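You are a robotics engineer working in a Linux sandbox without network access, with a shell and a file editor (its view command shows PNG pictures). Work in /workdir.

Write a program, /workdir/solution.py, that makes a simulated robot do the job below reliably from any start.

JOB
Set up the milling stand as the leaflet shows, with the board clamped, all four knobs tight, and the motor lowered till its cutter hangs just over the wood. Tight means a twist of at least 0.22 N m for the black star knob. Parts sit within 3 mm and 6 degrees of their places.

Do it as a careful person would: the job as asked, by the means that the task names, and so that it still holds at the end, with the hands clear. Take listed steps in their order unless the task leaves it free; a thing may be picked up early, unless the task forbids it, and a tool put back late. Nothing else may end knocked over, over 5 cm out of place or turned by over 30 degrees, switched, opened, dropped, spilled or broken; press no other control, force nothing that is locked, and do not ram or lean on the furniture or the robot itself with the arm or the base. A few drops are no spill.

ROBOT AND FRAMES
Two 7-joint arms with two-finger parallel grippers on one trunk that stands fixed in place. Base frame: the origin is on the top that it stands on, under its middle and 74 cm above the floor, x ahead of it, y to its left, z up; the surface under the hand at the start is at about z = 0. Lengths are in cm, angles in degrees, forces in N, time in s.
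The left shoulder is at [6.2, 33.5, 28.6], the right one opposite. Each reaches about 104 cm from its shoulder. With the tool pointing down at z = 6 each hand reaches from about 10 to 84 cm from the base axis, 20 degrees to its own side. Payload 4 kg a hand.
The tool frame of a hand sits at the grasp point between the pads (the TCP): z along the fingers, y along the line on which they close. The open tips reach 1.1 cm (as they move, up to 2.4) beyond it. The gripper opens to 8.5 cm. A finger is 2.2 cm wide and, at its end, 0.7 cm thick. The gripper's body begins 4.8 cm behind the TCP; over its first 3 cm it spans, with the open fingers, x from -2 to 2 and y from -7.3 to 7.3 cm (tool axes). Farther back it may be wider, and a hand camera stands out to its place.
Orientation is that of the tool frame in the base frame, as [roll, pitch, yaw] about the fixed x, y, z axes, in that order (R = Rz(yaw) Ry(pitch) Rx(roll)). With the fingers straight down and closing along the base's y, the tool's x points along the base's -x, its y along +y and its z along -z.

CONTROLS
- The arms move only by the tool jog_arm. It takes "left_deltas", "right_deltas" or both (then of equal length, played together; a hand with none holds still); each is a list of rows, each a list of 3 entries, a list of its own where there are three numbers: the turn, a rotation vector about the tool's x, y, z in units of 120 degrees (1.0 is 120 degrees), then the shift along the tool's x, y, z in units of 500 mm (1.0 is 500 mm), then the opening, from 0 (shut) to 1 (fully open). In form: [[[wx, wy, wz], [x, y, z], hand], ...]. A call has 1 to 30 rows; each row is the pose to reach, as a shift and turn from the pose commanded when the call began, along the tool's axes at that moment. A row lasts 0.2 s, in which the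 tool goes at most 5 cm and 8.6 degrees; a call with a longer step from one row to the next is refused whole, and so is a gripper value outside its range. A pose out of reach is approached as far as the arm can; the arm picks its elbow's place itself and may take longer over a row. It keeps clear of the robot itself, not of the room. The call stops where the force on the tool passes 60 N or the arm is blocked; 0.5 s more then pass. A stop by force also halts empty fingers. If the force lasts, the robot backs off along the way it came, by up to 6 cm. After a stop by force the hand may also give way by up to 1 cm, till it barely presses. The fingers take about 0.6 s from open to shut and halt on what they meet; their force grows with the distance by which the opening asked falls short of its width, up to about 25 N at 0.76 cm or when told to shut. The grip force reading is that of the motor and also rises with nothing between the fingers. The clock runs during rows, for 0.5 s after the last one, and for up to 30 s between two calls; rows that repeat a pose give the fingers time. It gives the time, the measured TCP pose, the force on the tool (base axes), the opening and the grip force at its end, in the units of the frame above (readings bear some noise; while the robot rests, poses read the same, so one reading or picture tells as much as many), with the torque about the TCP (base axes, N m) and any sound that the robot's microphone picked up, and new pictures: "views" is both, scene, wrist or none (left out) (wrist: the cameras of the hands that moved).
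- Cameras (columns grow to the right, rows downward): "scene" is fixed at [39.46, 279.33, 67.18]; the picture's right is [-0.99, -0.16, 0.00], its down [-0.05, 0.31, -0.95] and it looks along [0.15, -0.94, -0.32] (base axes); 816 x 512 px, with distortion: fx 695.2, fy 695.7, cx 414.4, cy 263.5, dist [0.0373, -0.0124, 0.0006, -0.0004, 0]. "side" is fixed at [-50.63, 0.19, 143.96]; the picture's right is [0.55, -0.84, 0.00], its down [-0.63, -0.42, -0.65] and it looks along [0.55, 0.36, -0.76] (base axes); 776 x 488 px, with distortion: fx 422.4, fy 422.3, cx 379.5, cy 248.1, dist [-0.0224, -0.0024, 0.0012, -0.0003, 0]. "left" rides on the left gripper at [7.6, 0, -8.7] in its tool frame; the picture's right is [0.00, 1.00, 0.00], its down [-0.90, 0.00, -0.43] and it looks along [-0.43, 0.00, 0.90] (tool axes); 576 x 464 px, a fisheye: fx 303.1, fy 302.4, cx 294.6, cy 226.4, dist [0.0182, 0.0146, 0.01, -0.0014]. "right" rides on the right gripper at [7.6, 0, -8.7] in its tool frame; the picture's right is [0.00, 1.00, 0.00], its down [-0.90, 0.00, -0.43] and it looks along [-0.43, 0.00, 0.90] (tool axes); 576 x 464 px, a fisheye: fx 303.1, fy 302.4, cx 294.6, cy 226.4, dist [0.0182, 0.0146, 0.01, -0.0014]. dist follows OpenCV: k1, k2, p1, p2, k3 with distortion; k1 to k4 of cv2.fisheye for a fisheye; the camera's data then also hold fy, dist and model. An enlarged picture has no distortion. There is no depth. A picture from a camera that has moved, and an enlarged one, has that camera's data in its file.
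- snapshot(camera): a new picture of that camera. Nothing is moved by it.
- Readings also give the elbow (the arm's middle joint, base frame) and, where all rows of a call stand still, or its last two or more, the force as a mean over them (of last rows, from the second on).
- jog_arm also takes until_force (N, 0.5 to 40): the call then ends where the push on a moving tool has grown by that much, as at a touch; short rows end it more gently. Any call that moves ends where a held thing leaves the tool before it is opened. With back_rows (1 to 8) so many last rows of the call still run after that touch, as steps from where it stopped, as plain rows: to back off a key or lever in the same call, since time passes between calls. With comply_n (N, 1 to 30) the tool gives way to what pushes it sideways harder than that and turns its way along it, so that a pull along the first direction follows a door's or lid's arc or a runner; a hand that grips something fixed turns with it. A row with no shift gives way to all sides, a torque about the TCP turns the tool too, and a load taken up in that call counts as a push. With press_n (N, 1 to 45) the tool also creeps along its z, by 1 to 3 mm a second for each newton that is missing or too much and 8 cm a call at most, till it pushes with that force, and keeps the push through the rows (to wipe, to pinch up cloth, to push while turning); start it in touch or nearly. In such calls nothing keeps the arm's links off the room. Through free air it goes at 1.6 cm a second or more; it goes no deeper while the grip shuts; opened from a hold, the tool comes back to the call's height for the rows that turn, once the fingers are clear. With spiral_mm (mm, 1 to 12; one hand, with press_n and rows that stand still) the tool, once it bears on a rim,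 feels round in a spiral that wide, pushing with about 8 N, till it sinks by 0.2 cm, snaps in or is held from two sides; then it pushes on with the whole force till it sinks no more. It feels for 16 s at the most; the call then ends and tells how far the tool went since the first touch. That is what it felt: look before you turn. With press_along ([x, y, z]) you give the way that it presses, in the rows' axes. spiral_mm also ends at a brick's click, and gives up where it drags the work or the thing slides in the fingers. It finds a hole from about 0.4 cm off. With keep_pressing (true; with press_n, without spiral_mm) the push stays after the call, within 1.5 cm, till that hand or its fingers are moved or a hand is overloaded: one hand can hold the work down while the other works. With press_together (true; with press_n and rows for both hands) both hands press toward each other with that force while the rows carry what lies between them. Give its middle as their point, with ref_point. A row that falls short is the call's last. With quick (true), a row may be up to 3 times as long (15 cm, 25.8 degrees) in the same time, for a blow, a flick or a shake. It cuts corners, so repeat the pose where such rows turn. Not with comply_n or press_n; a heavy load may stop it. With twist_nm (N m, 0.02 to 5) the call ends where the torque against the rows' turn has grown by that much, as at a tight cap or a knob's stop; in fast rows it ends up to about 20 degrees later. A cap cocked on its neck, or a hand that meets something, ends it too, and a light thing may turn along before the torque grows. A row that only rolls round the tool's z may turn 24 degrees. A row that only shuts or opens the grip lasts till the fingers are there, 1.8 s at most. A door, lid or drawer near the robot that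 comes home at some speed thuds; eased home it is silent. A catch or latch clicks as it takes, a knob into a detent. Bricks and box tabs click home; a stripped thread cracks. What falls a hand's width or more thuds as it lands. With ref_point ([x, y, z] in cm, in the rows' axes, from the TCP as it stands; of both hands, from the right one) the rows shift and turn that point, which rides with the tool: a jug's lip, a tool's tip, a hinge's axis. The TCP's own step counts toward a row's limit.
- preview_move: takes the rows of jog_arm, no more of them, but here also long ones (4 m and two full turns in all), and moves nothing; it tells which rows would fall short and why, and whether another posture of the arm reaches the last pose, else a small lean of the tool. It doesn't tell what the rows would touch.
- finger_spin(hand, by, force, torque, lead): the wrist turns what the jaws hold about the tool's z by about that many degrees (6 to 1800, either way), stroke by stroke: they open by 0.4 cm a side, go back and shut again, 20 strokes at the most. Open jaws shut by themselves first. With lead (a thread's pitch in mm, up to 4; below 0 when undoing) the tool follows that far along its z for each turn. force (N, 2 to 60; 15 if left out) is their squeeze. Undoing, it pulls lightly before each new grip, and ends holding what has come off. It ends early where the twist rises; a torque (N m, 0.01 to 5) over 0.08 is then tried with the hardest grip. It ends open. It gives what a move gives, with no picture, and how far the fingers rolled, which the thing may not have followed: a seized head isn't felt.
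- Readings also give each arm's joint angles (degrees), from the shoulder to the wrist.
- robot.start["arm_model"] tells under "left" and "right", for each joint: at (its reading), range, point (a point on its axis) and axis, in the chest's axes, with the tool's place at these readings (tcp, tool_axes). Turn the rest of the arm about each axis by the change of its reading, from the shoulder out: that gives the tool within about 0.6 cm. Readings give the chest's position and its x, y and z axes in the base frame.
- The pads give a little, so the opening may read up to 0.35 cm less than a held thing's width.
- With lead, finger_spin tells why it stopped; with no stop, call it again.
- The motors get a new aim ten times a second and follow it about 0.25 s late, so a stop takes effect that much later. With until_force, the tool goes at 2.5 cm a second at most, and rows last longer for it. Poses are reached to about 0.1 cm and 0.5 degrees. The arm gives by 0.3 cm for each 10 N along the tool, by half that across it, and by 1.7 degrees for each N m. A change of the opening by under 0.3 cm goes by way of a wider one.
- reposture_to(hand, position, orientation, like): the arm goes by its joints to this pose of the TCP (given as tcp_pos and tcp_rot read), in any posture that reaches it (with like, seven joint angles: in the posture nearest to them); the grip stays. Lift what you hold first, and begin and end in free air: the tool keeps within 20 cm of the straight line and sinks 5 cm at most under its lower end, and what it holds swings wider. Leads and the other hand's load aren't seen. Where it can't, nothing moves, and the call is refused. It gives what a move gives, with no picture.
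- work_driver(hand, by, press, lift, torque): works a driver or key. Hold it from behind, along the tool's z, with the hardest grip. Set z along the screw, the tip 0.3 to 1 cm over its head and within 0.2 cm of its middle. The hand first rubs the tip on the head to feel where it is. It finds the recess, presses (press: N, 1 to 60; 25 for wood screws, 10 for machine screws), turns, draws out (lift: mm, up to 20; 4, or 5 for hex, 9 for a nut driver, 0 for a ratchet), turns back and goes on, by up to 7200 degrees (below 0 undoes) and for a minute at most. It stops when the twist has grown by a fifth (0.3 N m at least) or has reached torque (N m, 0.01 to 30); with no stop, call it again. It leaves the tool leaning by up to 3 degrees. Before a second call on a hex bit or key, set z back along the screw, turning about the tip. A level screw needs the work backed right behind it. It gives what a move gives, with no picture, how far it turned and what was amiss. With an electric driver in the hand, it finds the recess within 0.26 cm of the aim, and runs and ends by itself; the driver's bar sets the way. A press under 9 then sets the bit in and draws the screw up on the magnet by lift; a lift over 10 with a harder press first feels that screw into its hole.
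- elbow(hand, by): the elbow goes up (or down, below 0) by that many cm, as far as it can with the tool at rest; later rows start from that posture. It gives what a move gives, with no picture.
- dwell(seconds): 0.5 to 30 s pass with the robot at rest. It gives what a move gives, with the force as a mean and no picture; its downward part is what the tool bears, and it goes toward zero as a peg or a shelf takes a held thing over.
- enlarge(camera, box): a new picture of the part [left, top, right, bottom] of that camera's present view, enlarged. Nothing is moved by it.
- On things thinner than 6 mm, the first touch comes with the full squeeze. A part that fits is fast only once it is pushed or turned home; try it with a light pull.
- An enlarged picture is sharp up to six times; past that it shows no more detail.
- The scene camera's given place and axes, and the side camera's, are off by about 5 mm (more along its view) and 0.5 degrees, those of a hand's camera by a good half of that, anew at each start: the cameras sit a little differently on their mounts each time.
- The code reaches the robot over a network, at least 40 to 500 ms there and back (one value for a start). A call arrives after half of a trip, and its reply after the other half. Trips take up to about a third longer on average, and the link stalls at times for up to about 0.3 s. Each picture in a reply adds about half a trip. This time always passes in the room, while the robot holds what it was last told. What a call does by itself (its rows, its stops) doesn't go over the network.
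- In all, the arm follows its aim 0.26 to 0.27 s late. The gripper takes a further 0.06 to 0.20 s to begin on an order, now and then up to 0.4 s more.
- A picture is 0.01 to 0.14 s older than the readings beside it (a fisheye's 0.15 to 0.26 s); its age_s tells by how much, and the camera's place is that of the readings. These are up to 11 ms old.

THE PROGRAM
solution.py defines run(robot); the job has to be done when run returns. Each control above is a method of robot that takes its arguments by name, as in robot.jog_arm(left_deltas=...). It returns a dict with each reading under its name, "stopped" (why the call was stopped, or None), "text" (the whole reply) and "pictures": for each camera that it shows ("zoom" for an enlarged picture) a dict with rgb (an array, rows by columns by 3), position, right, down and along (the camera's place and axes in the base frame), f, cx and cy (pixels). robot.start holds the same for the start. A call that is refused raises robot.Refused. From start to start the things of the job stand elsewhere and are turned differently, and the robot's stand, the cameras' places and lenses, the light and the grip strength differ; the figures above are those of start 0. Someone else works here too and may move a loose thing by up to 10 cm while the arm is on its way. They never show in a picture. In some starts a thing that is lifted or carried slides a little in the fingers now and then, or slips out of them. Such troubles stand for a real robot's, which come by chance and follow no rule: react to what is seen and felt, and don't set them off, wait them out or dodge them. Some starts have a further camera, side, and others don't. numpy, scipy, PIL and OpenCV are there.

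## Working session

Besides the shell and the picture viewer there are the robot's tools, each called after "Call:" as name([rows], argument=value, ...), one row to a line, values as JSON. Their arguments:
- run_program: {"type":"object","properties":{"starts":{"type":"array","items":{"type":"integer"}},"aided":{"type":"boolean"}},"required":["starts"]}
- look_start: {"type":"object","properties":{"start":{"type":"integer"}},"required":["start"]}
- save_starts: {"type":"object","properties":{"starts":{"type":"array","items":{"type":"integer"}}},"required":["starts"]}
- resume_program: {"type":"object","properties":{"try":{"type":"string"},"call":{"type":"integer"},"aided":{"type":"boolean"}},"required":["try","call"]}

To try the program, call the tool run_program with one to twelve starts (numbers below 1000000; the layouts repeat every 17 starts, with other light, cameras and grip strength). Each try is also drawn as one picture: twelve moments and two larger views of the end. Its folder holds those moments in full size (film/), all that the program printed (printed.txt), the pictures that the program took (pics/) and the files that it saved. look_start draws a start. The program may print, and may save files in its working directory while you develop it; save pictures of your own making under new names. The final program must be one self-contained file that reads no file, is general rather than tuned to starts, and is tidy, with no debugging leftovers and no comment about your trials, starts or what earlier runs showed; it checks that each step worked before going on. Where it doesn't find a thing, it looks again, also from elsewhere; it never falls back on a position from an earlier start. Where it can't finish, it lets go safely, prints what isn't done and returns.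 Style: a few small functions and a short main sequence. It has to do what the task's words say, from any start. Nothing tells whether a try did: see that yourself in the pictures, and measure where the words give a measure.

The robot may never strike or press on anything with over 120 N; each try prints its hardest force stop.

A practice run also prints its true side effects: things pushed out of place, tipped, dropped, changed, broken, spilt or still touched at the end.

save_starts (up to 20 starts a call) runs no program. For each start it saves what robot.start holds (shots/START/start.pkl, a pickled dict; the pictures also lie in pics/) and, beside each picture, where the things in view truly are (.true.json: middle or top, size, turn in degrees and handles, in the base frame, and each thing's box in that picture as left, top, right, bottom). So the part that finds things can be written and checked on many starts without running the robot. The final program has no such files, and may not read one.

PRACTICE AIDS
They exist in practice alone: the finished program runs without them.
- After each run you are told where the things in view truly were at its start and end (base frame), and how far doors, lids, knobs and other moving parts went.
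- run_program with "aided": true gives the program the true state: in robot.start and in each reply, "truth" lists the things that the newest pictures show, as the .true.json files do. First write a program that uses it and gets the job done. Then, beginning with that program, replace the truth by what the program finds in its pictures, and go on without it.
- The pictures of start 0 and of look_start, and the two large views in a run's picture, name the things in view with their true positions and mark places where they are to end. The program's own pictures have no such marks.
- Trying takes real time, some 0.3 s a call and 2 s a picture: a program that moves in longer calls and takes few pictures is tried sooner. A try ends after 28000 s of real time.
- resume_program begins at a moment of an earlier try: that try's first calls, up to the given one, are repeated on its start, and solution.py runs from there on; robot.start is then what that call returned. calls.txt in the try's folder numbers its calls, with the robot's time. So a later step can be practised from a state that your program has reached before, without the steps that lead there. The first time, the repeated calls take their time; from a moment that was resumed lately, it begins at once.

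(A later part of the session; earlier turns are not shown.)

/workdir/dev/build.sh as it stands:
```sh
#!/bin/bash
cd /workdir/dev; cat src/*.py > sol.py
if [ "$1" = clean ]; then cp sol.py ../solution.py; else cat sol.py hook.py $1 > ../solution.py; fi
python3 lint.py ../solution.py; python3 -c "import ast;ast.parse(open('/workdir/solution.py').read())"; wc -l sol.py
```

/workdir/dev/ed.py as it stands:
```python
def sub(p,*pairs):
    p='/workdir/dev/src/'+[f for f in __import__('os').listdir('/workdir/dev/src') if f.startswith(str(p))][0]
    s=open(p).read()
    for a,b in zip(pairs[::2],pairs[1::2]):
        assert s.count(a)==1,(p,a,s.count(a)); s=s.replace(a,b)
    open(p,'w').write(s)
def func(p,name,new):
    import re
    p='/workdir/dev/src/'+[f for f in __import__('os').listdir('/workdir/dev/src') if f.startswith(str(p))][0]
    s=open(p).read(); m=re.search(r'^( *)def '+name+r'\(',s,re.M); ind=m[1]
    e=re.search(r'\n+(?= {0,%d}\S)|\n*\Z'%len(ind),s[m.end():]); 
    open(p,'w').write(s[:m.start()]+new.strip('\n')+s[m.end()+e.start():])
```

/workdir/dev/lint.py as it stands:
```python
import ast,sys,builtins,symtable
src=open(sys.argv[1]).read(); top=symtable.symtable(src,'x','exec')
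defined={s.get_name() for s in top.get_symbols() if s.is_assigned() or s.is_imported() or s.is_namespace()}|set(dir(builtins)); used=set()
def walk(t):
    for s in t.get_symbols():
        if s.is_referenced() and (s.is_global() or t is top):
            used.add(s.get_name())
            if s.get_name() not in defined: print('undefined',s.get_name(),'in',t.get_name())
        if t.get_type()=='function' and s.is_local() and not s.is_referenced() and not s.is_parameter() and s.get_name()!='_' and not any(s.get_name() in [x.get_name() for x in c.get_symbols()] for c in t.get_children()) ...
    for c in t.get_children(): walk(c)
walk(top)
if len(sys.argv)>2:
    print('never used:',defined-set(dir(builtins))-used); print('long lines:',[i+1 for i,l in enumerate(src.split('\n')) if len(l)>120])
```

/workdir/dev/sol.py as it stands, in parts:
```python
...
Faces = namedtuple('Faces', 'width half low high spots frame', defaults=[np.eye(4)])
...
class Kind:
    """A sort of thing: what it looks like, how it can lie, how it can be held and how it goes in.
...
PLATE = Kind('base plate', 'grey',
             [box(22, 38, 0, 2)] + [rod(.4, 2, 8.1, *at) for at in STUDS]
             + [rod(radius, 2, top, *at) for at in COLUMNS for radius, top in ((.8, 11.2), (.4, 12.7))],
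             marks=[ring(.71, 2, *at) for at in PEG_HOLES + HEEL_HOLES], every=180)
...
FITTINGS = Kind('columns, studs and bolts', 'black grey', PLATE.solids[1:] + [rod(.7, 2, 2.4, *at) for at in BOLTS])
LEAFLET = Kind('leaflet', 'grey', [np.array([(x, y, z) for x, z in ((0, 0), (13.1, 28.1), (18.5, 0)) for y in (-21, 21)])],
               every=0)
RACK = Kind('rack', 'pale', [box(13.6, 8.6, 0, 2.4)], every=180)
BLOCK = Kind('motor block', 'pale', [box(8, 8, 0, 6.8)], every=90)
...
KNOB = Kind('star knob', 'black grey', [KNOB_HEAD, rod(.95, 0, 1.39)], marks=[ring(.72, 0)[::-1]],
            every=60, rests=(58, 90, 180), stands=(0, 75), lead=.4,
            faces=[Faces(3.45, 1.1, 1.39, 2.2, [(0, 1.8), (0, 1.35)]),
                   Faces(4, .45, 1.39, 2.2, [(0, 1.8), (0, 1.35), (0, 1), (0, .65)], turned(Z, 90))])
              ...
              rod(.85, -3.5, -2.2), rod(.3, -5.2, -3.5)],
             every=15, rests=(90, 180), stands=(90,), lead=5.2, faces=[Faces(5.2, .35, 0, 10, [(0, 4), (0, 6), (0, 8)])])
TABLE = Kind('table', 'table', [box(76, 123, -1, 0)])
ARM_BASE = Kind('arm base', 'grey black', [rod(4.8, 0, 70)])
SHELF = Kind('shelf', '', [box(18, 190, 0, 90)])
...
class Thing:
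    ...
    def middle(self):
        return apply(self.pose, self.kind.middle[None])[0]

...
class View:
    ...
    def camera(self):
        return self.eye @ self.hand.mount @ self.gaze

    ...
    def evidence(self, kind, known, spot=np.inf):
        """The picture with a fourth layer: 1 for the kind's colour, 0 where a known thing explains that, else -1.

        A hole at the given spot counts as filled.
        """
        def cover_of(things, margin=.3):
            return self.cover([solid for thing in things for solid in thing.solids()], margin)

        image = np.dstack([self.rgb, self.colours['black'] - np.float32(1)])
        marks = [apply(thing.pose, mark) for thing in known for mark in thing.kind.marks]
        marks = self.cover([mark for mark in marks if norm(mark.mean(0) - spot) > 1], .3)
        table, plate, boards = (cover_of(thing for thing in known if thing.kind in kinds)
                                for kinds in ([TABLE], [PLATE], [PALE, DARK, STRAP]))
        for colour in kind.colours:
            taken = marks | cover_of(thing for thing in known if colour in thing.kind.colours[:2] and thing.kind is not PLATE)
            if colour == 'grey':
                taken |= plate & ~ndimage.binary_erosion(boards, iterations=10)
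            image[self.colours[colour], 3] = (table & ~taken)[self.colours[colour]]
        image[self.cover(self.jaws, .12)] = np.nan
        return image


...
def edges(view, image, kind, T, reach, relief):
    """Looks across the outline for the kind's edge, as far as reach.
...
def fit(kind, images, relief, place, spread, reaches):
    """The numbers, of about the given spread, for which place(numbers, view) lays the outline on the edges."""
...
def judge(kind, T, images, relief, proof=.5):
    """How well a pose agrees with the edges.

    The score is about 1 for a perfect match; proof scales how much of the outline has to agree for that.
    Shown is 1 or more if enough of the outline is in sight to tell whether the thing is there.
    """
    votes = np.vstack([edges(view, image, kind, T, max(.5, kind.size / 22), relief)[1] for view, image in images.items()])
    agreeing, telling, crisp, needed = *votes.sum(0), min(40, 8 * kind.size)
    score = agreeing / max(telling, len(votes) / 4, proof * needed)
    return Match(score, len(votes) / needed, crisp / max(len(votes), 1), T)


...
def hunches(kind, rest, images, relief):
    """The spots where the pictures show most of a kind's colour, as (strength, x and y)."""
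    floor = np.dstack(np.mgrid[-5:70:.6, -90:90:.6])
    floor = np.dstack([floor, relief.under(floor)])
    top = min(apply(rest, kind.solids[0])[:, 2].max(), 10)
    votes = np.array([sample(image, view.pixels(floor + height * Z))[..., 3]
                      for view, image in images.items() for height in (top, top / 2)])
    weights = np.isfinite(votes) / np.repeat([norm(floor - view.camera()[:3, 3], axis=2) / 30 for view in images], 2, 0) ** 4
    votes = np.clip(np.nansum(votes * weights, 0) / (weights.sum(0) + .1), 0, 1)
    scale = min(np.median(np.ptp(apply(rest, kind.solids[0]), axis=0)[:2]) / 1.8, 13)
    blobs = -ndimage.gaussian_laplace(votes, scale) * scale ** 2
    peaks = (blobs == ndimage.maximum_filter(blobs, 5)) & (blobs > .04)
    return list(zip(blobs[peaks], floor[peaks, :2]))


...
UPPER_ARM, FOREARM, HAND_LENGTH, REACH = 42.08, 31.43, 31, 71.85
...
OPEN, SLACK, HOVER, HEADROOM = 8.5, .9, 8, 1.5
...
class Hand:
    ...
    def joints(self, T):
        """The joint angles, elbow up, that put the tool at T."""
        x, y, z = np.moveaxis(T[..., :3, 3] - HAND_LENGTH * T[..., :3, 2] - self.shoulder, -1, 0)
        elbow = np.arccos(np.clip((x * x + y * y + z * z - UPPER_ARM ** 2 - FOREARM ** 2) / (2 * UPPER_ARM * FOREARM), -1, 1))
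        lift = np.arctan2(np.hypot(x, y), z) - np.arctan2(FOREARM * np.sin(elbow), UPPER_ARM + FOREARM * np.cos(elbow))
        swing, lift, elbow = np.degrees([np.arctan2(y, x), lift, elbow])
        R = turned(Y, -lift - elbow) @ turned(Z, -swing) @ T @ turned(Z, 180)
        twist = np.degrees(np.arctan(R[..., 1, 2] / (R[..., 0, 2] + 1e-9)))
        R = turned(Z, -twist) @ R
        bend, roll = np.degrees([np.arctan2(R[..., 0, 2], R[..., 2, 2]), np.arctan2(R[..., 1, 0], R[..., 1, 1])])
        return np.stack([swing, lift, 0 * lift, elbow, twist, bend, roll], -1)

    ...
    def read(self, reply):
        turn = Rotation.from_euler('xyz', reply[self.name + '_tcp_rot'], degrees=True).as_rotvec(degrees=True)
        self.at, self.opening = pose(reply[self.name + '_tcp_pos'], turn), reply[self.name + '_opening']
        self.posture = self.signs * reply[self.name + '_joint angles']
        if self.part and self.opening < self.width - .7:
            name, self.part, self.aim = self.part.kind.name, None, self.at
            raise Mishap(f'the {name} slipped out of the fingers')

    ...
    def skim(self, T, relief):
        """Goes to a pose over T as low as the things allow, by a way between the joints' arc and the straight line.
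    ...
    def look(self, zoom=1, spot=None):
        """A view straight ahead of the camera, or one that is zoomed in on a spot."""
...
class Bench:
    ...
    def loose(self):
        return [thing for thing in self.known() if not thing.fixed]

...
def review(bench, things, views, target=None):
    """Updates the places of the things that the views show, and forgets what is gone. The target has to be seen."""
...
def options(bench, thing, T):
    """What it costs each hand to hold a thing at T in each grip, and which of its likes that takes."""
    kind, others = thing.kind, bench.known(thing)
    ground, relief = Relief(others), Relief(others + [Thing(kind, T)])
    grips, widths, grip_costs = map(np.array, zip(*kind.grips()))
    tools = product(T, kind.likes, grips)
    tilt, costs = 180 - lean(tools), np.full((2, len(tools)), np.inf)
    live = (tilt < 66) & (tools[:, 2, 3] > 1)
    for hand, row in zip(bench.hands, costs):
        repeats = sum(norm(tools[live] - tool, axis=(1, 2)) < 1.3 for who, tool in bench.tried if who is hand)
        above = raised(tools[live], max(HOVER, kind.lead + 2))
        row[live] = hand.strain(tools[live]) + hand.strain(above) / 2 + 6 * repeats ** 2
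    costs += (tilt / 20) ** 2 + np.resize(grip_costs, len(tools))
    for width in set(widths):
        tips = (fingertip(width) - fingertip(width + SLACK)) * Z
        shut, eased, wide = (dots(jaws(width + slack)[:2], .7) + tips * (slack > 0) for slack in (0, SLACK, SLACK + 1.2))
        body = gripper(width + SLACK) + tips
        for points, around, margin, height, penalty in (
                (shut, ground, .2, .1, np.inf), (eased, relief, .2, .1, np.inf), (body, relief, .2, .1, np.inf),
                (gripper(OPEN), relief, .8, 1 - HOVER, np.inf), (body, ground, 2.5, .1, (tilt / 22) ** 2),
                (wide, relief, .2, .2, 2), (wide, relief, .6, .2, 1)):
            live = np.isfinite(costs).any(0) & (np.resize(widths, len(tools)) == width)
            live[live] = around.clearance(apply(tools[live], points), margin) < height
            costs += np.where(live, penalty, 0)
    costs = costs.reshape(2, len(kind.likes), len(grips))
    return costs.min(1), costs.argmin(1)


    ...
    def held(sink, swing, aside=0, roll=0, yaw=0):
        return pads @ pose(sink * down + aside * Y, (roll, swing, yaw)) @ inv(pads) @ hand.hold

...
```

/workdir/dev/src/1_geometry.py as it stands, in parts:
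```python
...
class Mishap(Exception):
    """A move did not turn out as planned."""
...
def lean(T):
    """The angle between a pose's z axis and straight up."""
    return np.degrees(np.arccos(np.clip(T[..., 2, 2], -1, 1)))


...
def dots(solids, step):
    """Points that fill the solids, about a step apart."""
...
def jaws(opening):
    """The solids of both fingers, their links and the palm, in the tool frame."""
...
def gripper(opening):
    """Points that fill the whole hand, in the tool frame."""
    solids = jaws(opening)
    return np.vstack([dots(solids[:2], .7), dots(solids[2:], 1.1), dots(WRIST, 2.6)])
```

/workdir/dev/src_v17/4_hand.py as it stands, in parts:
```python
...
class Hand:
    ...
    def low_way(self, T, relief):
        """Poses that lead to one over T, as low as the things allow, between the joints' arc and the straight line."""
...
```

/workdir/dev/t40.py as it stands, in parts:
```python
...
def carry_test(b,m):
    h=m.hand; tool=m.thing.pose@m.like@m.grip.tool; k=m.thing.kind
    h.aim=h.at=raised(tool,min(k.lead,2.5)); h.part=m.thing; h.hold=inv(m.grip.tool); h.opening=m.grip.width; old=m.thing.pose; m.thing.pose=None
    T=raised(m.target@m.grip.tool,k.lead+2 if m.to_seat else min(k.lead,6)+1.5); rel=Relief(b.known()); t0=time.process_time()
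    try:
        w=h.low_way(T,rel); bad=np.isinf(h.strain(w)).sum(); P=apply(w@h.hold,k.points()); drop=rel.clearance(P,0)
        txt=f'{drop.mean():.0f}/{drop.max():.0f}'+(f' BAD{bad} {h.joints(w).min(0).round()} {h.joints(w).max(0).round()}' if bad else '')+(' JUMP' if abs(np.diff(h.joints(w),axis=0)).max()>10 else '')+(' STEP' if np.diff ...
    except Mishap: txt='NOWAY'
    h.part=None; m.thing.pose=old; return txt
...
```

```bash
cd /workdir/dev && export OMP_NUM_THREADS=1 OPENBLAS_NUM_THREADS=1; python3 - <<'E'
s=open('t40.py').read()
s=s.replace("w=h.low_way(T,rel);","got=[]; h.glide=got.append\n        if not h.skim(T,rel): raise Mishap()\n        w=got[0];")
open('t40.py','w').write(s)
E
timeout 500 python3 t40.py | cut -c1-420; awk 'length>120{print FILENAME": "FNR": "length}' src/*.py
```

```text
1: pe 3/6; pe 3/7; pe 3/5; pe 6/13; bo 6/10; bo 6/10; po 4/9; po 3/5; cl 6/13; cl 5/9; kn 4/8; kn 3/6; sl 6/14; sl 7/14; br 6/11; kn 6/12; kn 6/12; mo 7/14
2: pe 4/8; pe 3/6; pe 3/7; pe 5/10; bo 6/10; bo 5/8; po 4/9; po 3/5; cl 4/7; cl 5/9; kn 4/8; kn 5/11; sl 6/14; sl 7/14; br 5/11; kn 5/12; kn 3/3 5/12; mo 6/10
3: pe 4/6; pe 3/5; pe 3/5; pe 3/5; bo 5/10; bo 9/15; po 5/9; po 4/5; cl 4/7; cl 5/10; kn 4/8; kn 5/7; sl 6/14; sl 8/14; br 6/12; kn 4/12; kn 6/13 6/12; mo 6/10
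4: pe 3/7; pe 3/5; pe 3/5; pe 5/12; bo 5/10; bo 8/15; po 4/9; po 4/5; cl 4/7; cl 5/10; kn 3/8 4/6; kn 6/13 4/8; sl 7/14; sl 7/14; br 6/11; kn 5/12 5/12; kn 8/16 5/12; mo 7/13
5: pe 3/7; pe 3/5; pe 3/5; pe 3/7; bo 6/10; bo 7/10; po 5/9; po 4/5; cl 4/9; cl 5/8; kn 4/8; kn 4/8; sl 7/14; sl 7/14; br 5/12; kn 6/12; kn 6/12; mo 6/10
6: pe 3/6; pe 3/5; pe 3/7; pe 4/8; bo 5/10; bo 9/16; po 4/9; po 3/5; cl 6/14; cl 5/10; kn 3/8; kn 6/13; sl 6/14; sl 7/14; br 5/12; kn 5/12 5/12; kn 5/12 6/12; mo 6/10
7: pe 3/5; pe 3/5; pe 3/5; pe 3/6; bo 5/10; bo 8/15; po 4/9; po 3/5; cl 4/7; cl 5/10; kn 3/8; kn 5/13; sl 6/14; sl 8/14; br 6/12; kn 6/13 6/12; kn 5/15 6/12; mo 7/13
8: pe 3/6; pe 3/6; pe 3/5; pe 3/5; bo 6/10; bo 6/10; po 5/10; po 4/5; cl 5/9; cl 5/10; kn 4/8; kn 5/9; sl 7/14; sl 8/14; br 7/11; kn 6/12; kn 6/12; mo 7/11
9: pe 3/7; pe 3/5; pe 3/7; pe 3/5; bo 6/10; bo 6/8; po 5/9; po 4/5; cl 4/7; cl 5/8; kn 4/8; kn 4/5; sl 6/14; sl 7/14; br 5/12; kn 6/12; kn 6/12; mo 7/11
10: pe 3/6; pe 3/5; pe 3/5; pe 3/5; bo 6/10; bo 9/15; po 5/10; po 4/5; cl 4/7; cl 5/10; kn 4/8; kn 6/13; sl 7/14; sl 8/14; br 5/12; kn 5/13 5/12; kn 4/11 5/12; mo 6/10
11: pe 3/7; pe 3/5; pe 3/5; pe 3/5; bo 6/10; bo 7/10; po 5/10; po 4/5; cl 5/7; cl 5/8; kn 4/8; kn 4/11; sl 7/14; sl 7/14; br 7/19; kn 5/12; kn 3/3 5/12; mo 6/11
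12: pe 3/5; pe 3/5; pe 3/5; pe 3/5; bo 6/10; bo 8/14; po 4/9; po 4/5; cl 4/7; cl 5/9; kn 4/8; kn 4/11; sl 6/14; sl 7/14; br 7/19; kn 5/12; kn 3/3 5/12; mo 6/10
src/2_parts.py: 75: 123
src/2_parts.py: 108: 121
src/3_vision.py: 82: 126
src/3_vision.py: 179: 122
src/3_vision.py: 198: 125
src/4_hand.py: 31: 126
src/6_plan.py: 21: 121
src/6_plan.py: 66: 124
src/7_task.py: 16: 125
src/7_task.py: 31: 122
```

```bash
cd /workdir/dev && export OMP_NUM_THREADS=1 OPENBLAS_NUM_THREADS=1; cat > e4.py <<'E'
from ed import *
sub(2, """LEAFLET = Kind('leaflet', 'grey', [np.array([(x, y, z) for x, z in ((0, 0), (13.1, 28.1), (18.5, 0)) for y in (-21, 21)])],
               every=0)
""", """EASEL = np.array([(x, y, z) for x, z in ((0, 0), (13.1, 28.1), (18.5, 0)) for y in (-21, 21)])
LEAFLET = Kind('leaflet', 'grey', [EASEL], every=0)
""", """             every=15, rests=(90, 180), stands=(90,), lead=5.2, faces=[Faces(5.2, .35, 0, 10, [(0, 4), (0, 6), (0, 8)])])
""", """             every=15, rests=(90, 180), stands=(90,), lead=5.2,
             faces=[Faces(5.2, .35, 0, 10, [(0, 4), (0, 6), (0, 8)])])
""")
sub(3, """            taken = marks | cover_of(thing for thing in known if colour in thing.kind.colours[:2] and thing.kind is not PLATE)
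""", """            alike = [thing for thing in known if colour in thing.kind.colours[:2] and thing.kind is not PLATE]
            taken = marks | cover_of(alike)
""", """    votes = np.vstack([edges(view, image, kind, T, max(.5, kind.size / 22), relief)[1] for view, image in images.items()])
""", """    reach = max(.5, kind.size / 22)
    votes = np.vstack([edges(view, image, kind, T, reach, relief)[1] for view, image in images.items()])
""", """    weights = np.isfinite(votes) / np.repeat([norm(floor - view.camera()[:3, 3], axis=2) / 30 for view in images], 2, 0) ** 4
""", """    distances = np.repeat([norm(floor - view.camera()[:3, 3], axis=2) for view in images], 2, 0)
    weights = np.isfinite(votes) * (30 / distances) ** 4
""")
sub(4, """        elbow = np.arccos(np.clip((x * x + y * y + z * z - UPPER_ARM ** 2 - FOREARM ** 2) / (2 * UPPER_ARM * FOREARM), -1, 1))
""", """        cosine = (x * x + y * y + z * z - UPPER_ARM ** 2 - FOREARM ** 2) / (2 * UPPER_ARM * FOREARM)
        elbow = np.arccos(np.clip(cosine, -1, 1))
""")
sub(6, """                (shut, ground, .2, .1, np.inf), (eased, relief, .2, .1, np.inf), (body, relief, .2, .1, np.inf),
""", """                (shut, ground, .2, .1, np.inf), (eased, relief, .2, .1, np.inf), (body, relief, .2, .1, np.inf),
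""")
E
python3 e4.py; awk 'length>120{print FILENAME": "FNR": "$0}' src/*.py; ./build.sh | tail -1
```

```text
src/6_plan.py: 21:         shut, eased, wide = (dots(jaws(width + slack)[:2], .7) + tips * (slack > 0) for slack in (0, SLACK, SLACK + 1.2))
src/6_plan.py: 66:     stands = kind.stands + [rest for rest in KNOB.rests[1:] if kind is KNOB and abs(lean(rest) - lean(things[0].pose)) < 16]
src/7_task.py: 16:         x = start + fit(kind, images, relief, lambda x, _: hand.at @ held(*start + x), (1, 3, .1, 2, 3), (1, .7, .5, .3, .2))
src/7_task.py: 31:     review(bench, [other for other in bench.loose() if norm(other.middle() - bench.last_spot) < 12], [hand.look()], thing)
1264 sol.py
```

```bash
cd /workdir/dev && export OMP_NUM_THREADS=1 OPENBLAS_NUM_THREADS=1; cat > e5.py <<'E'
from ed import *
sub(6, """        shut, eased, wide = (dots(jaws(width + slack)[:2], .7) + tips * (slack > 0) for slack in (0, SLACK, SLACK + 1.2))
        body = gripper(width + SLACK) + tips
""", """        shut, eased, wide = (dots(jaws(width + slack)[:2], .7) for slack in (0, SLACK, SLACK + 1.2))
        eased, wide, body = eased + tips, wide + tips, gripper(width + SLACK) + tips
""", """    stands = kind.stands + [rest for rest in KNOB.rests[1:] if kind is KNOB and abs(lean(rest) - lean(things[0].pose)) < 16]
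""", """    as_it_lies = [rest for rest in kind.rests[1:] if abs(lean(rest) - lean(things[0].pose)) < 16]
    stands = kind.stands + as_it_lies * (kind is KNOB)
""")
sub(7, """        x = start + fit(kind, images, relief, lambda x, _: hand.at @ held(*start + x), (1, 3, .1, 2, 3), (1, .7, .5, .3, .2))
""", """        x = start + fit(kind, images, relief, lambda x, _: hand.at @ held(*start + x),
                        spread=(1, 3, .1, 2, 3), reaches=(1, .7, .5, .3, .2))
""", """    review(bench, [other for other in bench.loose() if norm(other.middle() - bench.last_spot) < 12], [hand.look()], thing)
""", """    nearby = [other for other in bench.loose() if norm(other.middle() - bench.last_spot) < 12]
    review(bench, nearby, [hand.look()], thing)
""")
E
python3 e5.py; ./build.sh | tail -1; python3 t11.py 2 | cut -c1-200
```

```text
1267 sol.py
2 y10 (15s): peg l3; peg l3; peg l3; peg l4; boar l3; boar l8/t15; post l2; post l3; clam l3; clam l7; knob l3; knob l3; slee r4/t15; slee r10/t30; brid r3; knob l4; knob l6/t15 via [ 28. -18.] l3; mo
```

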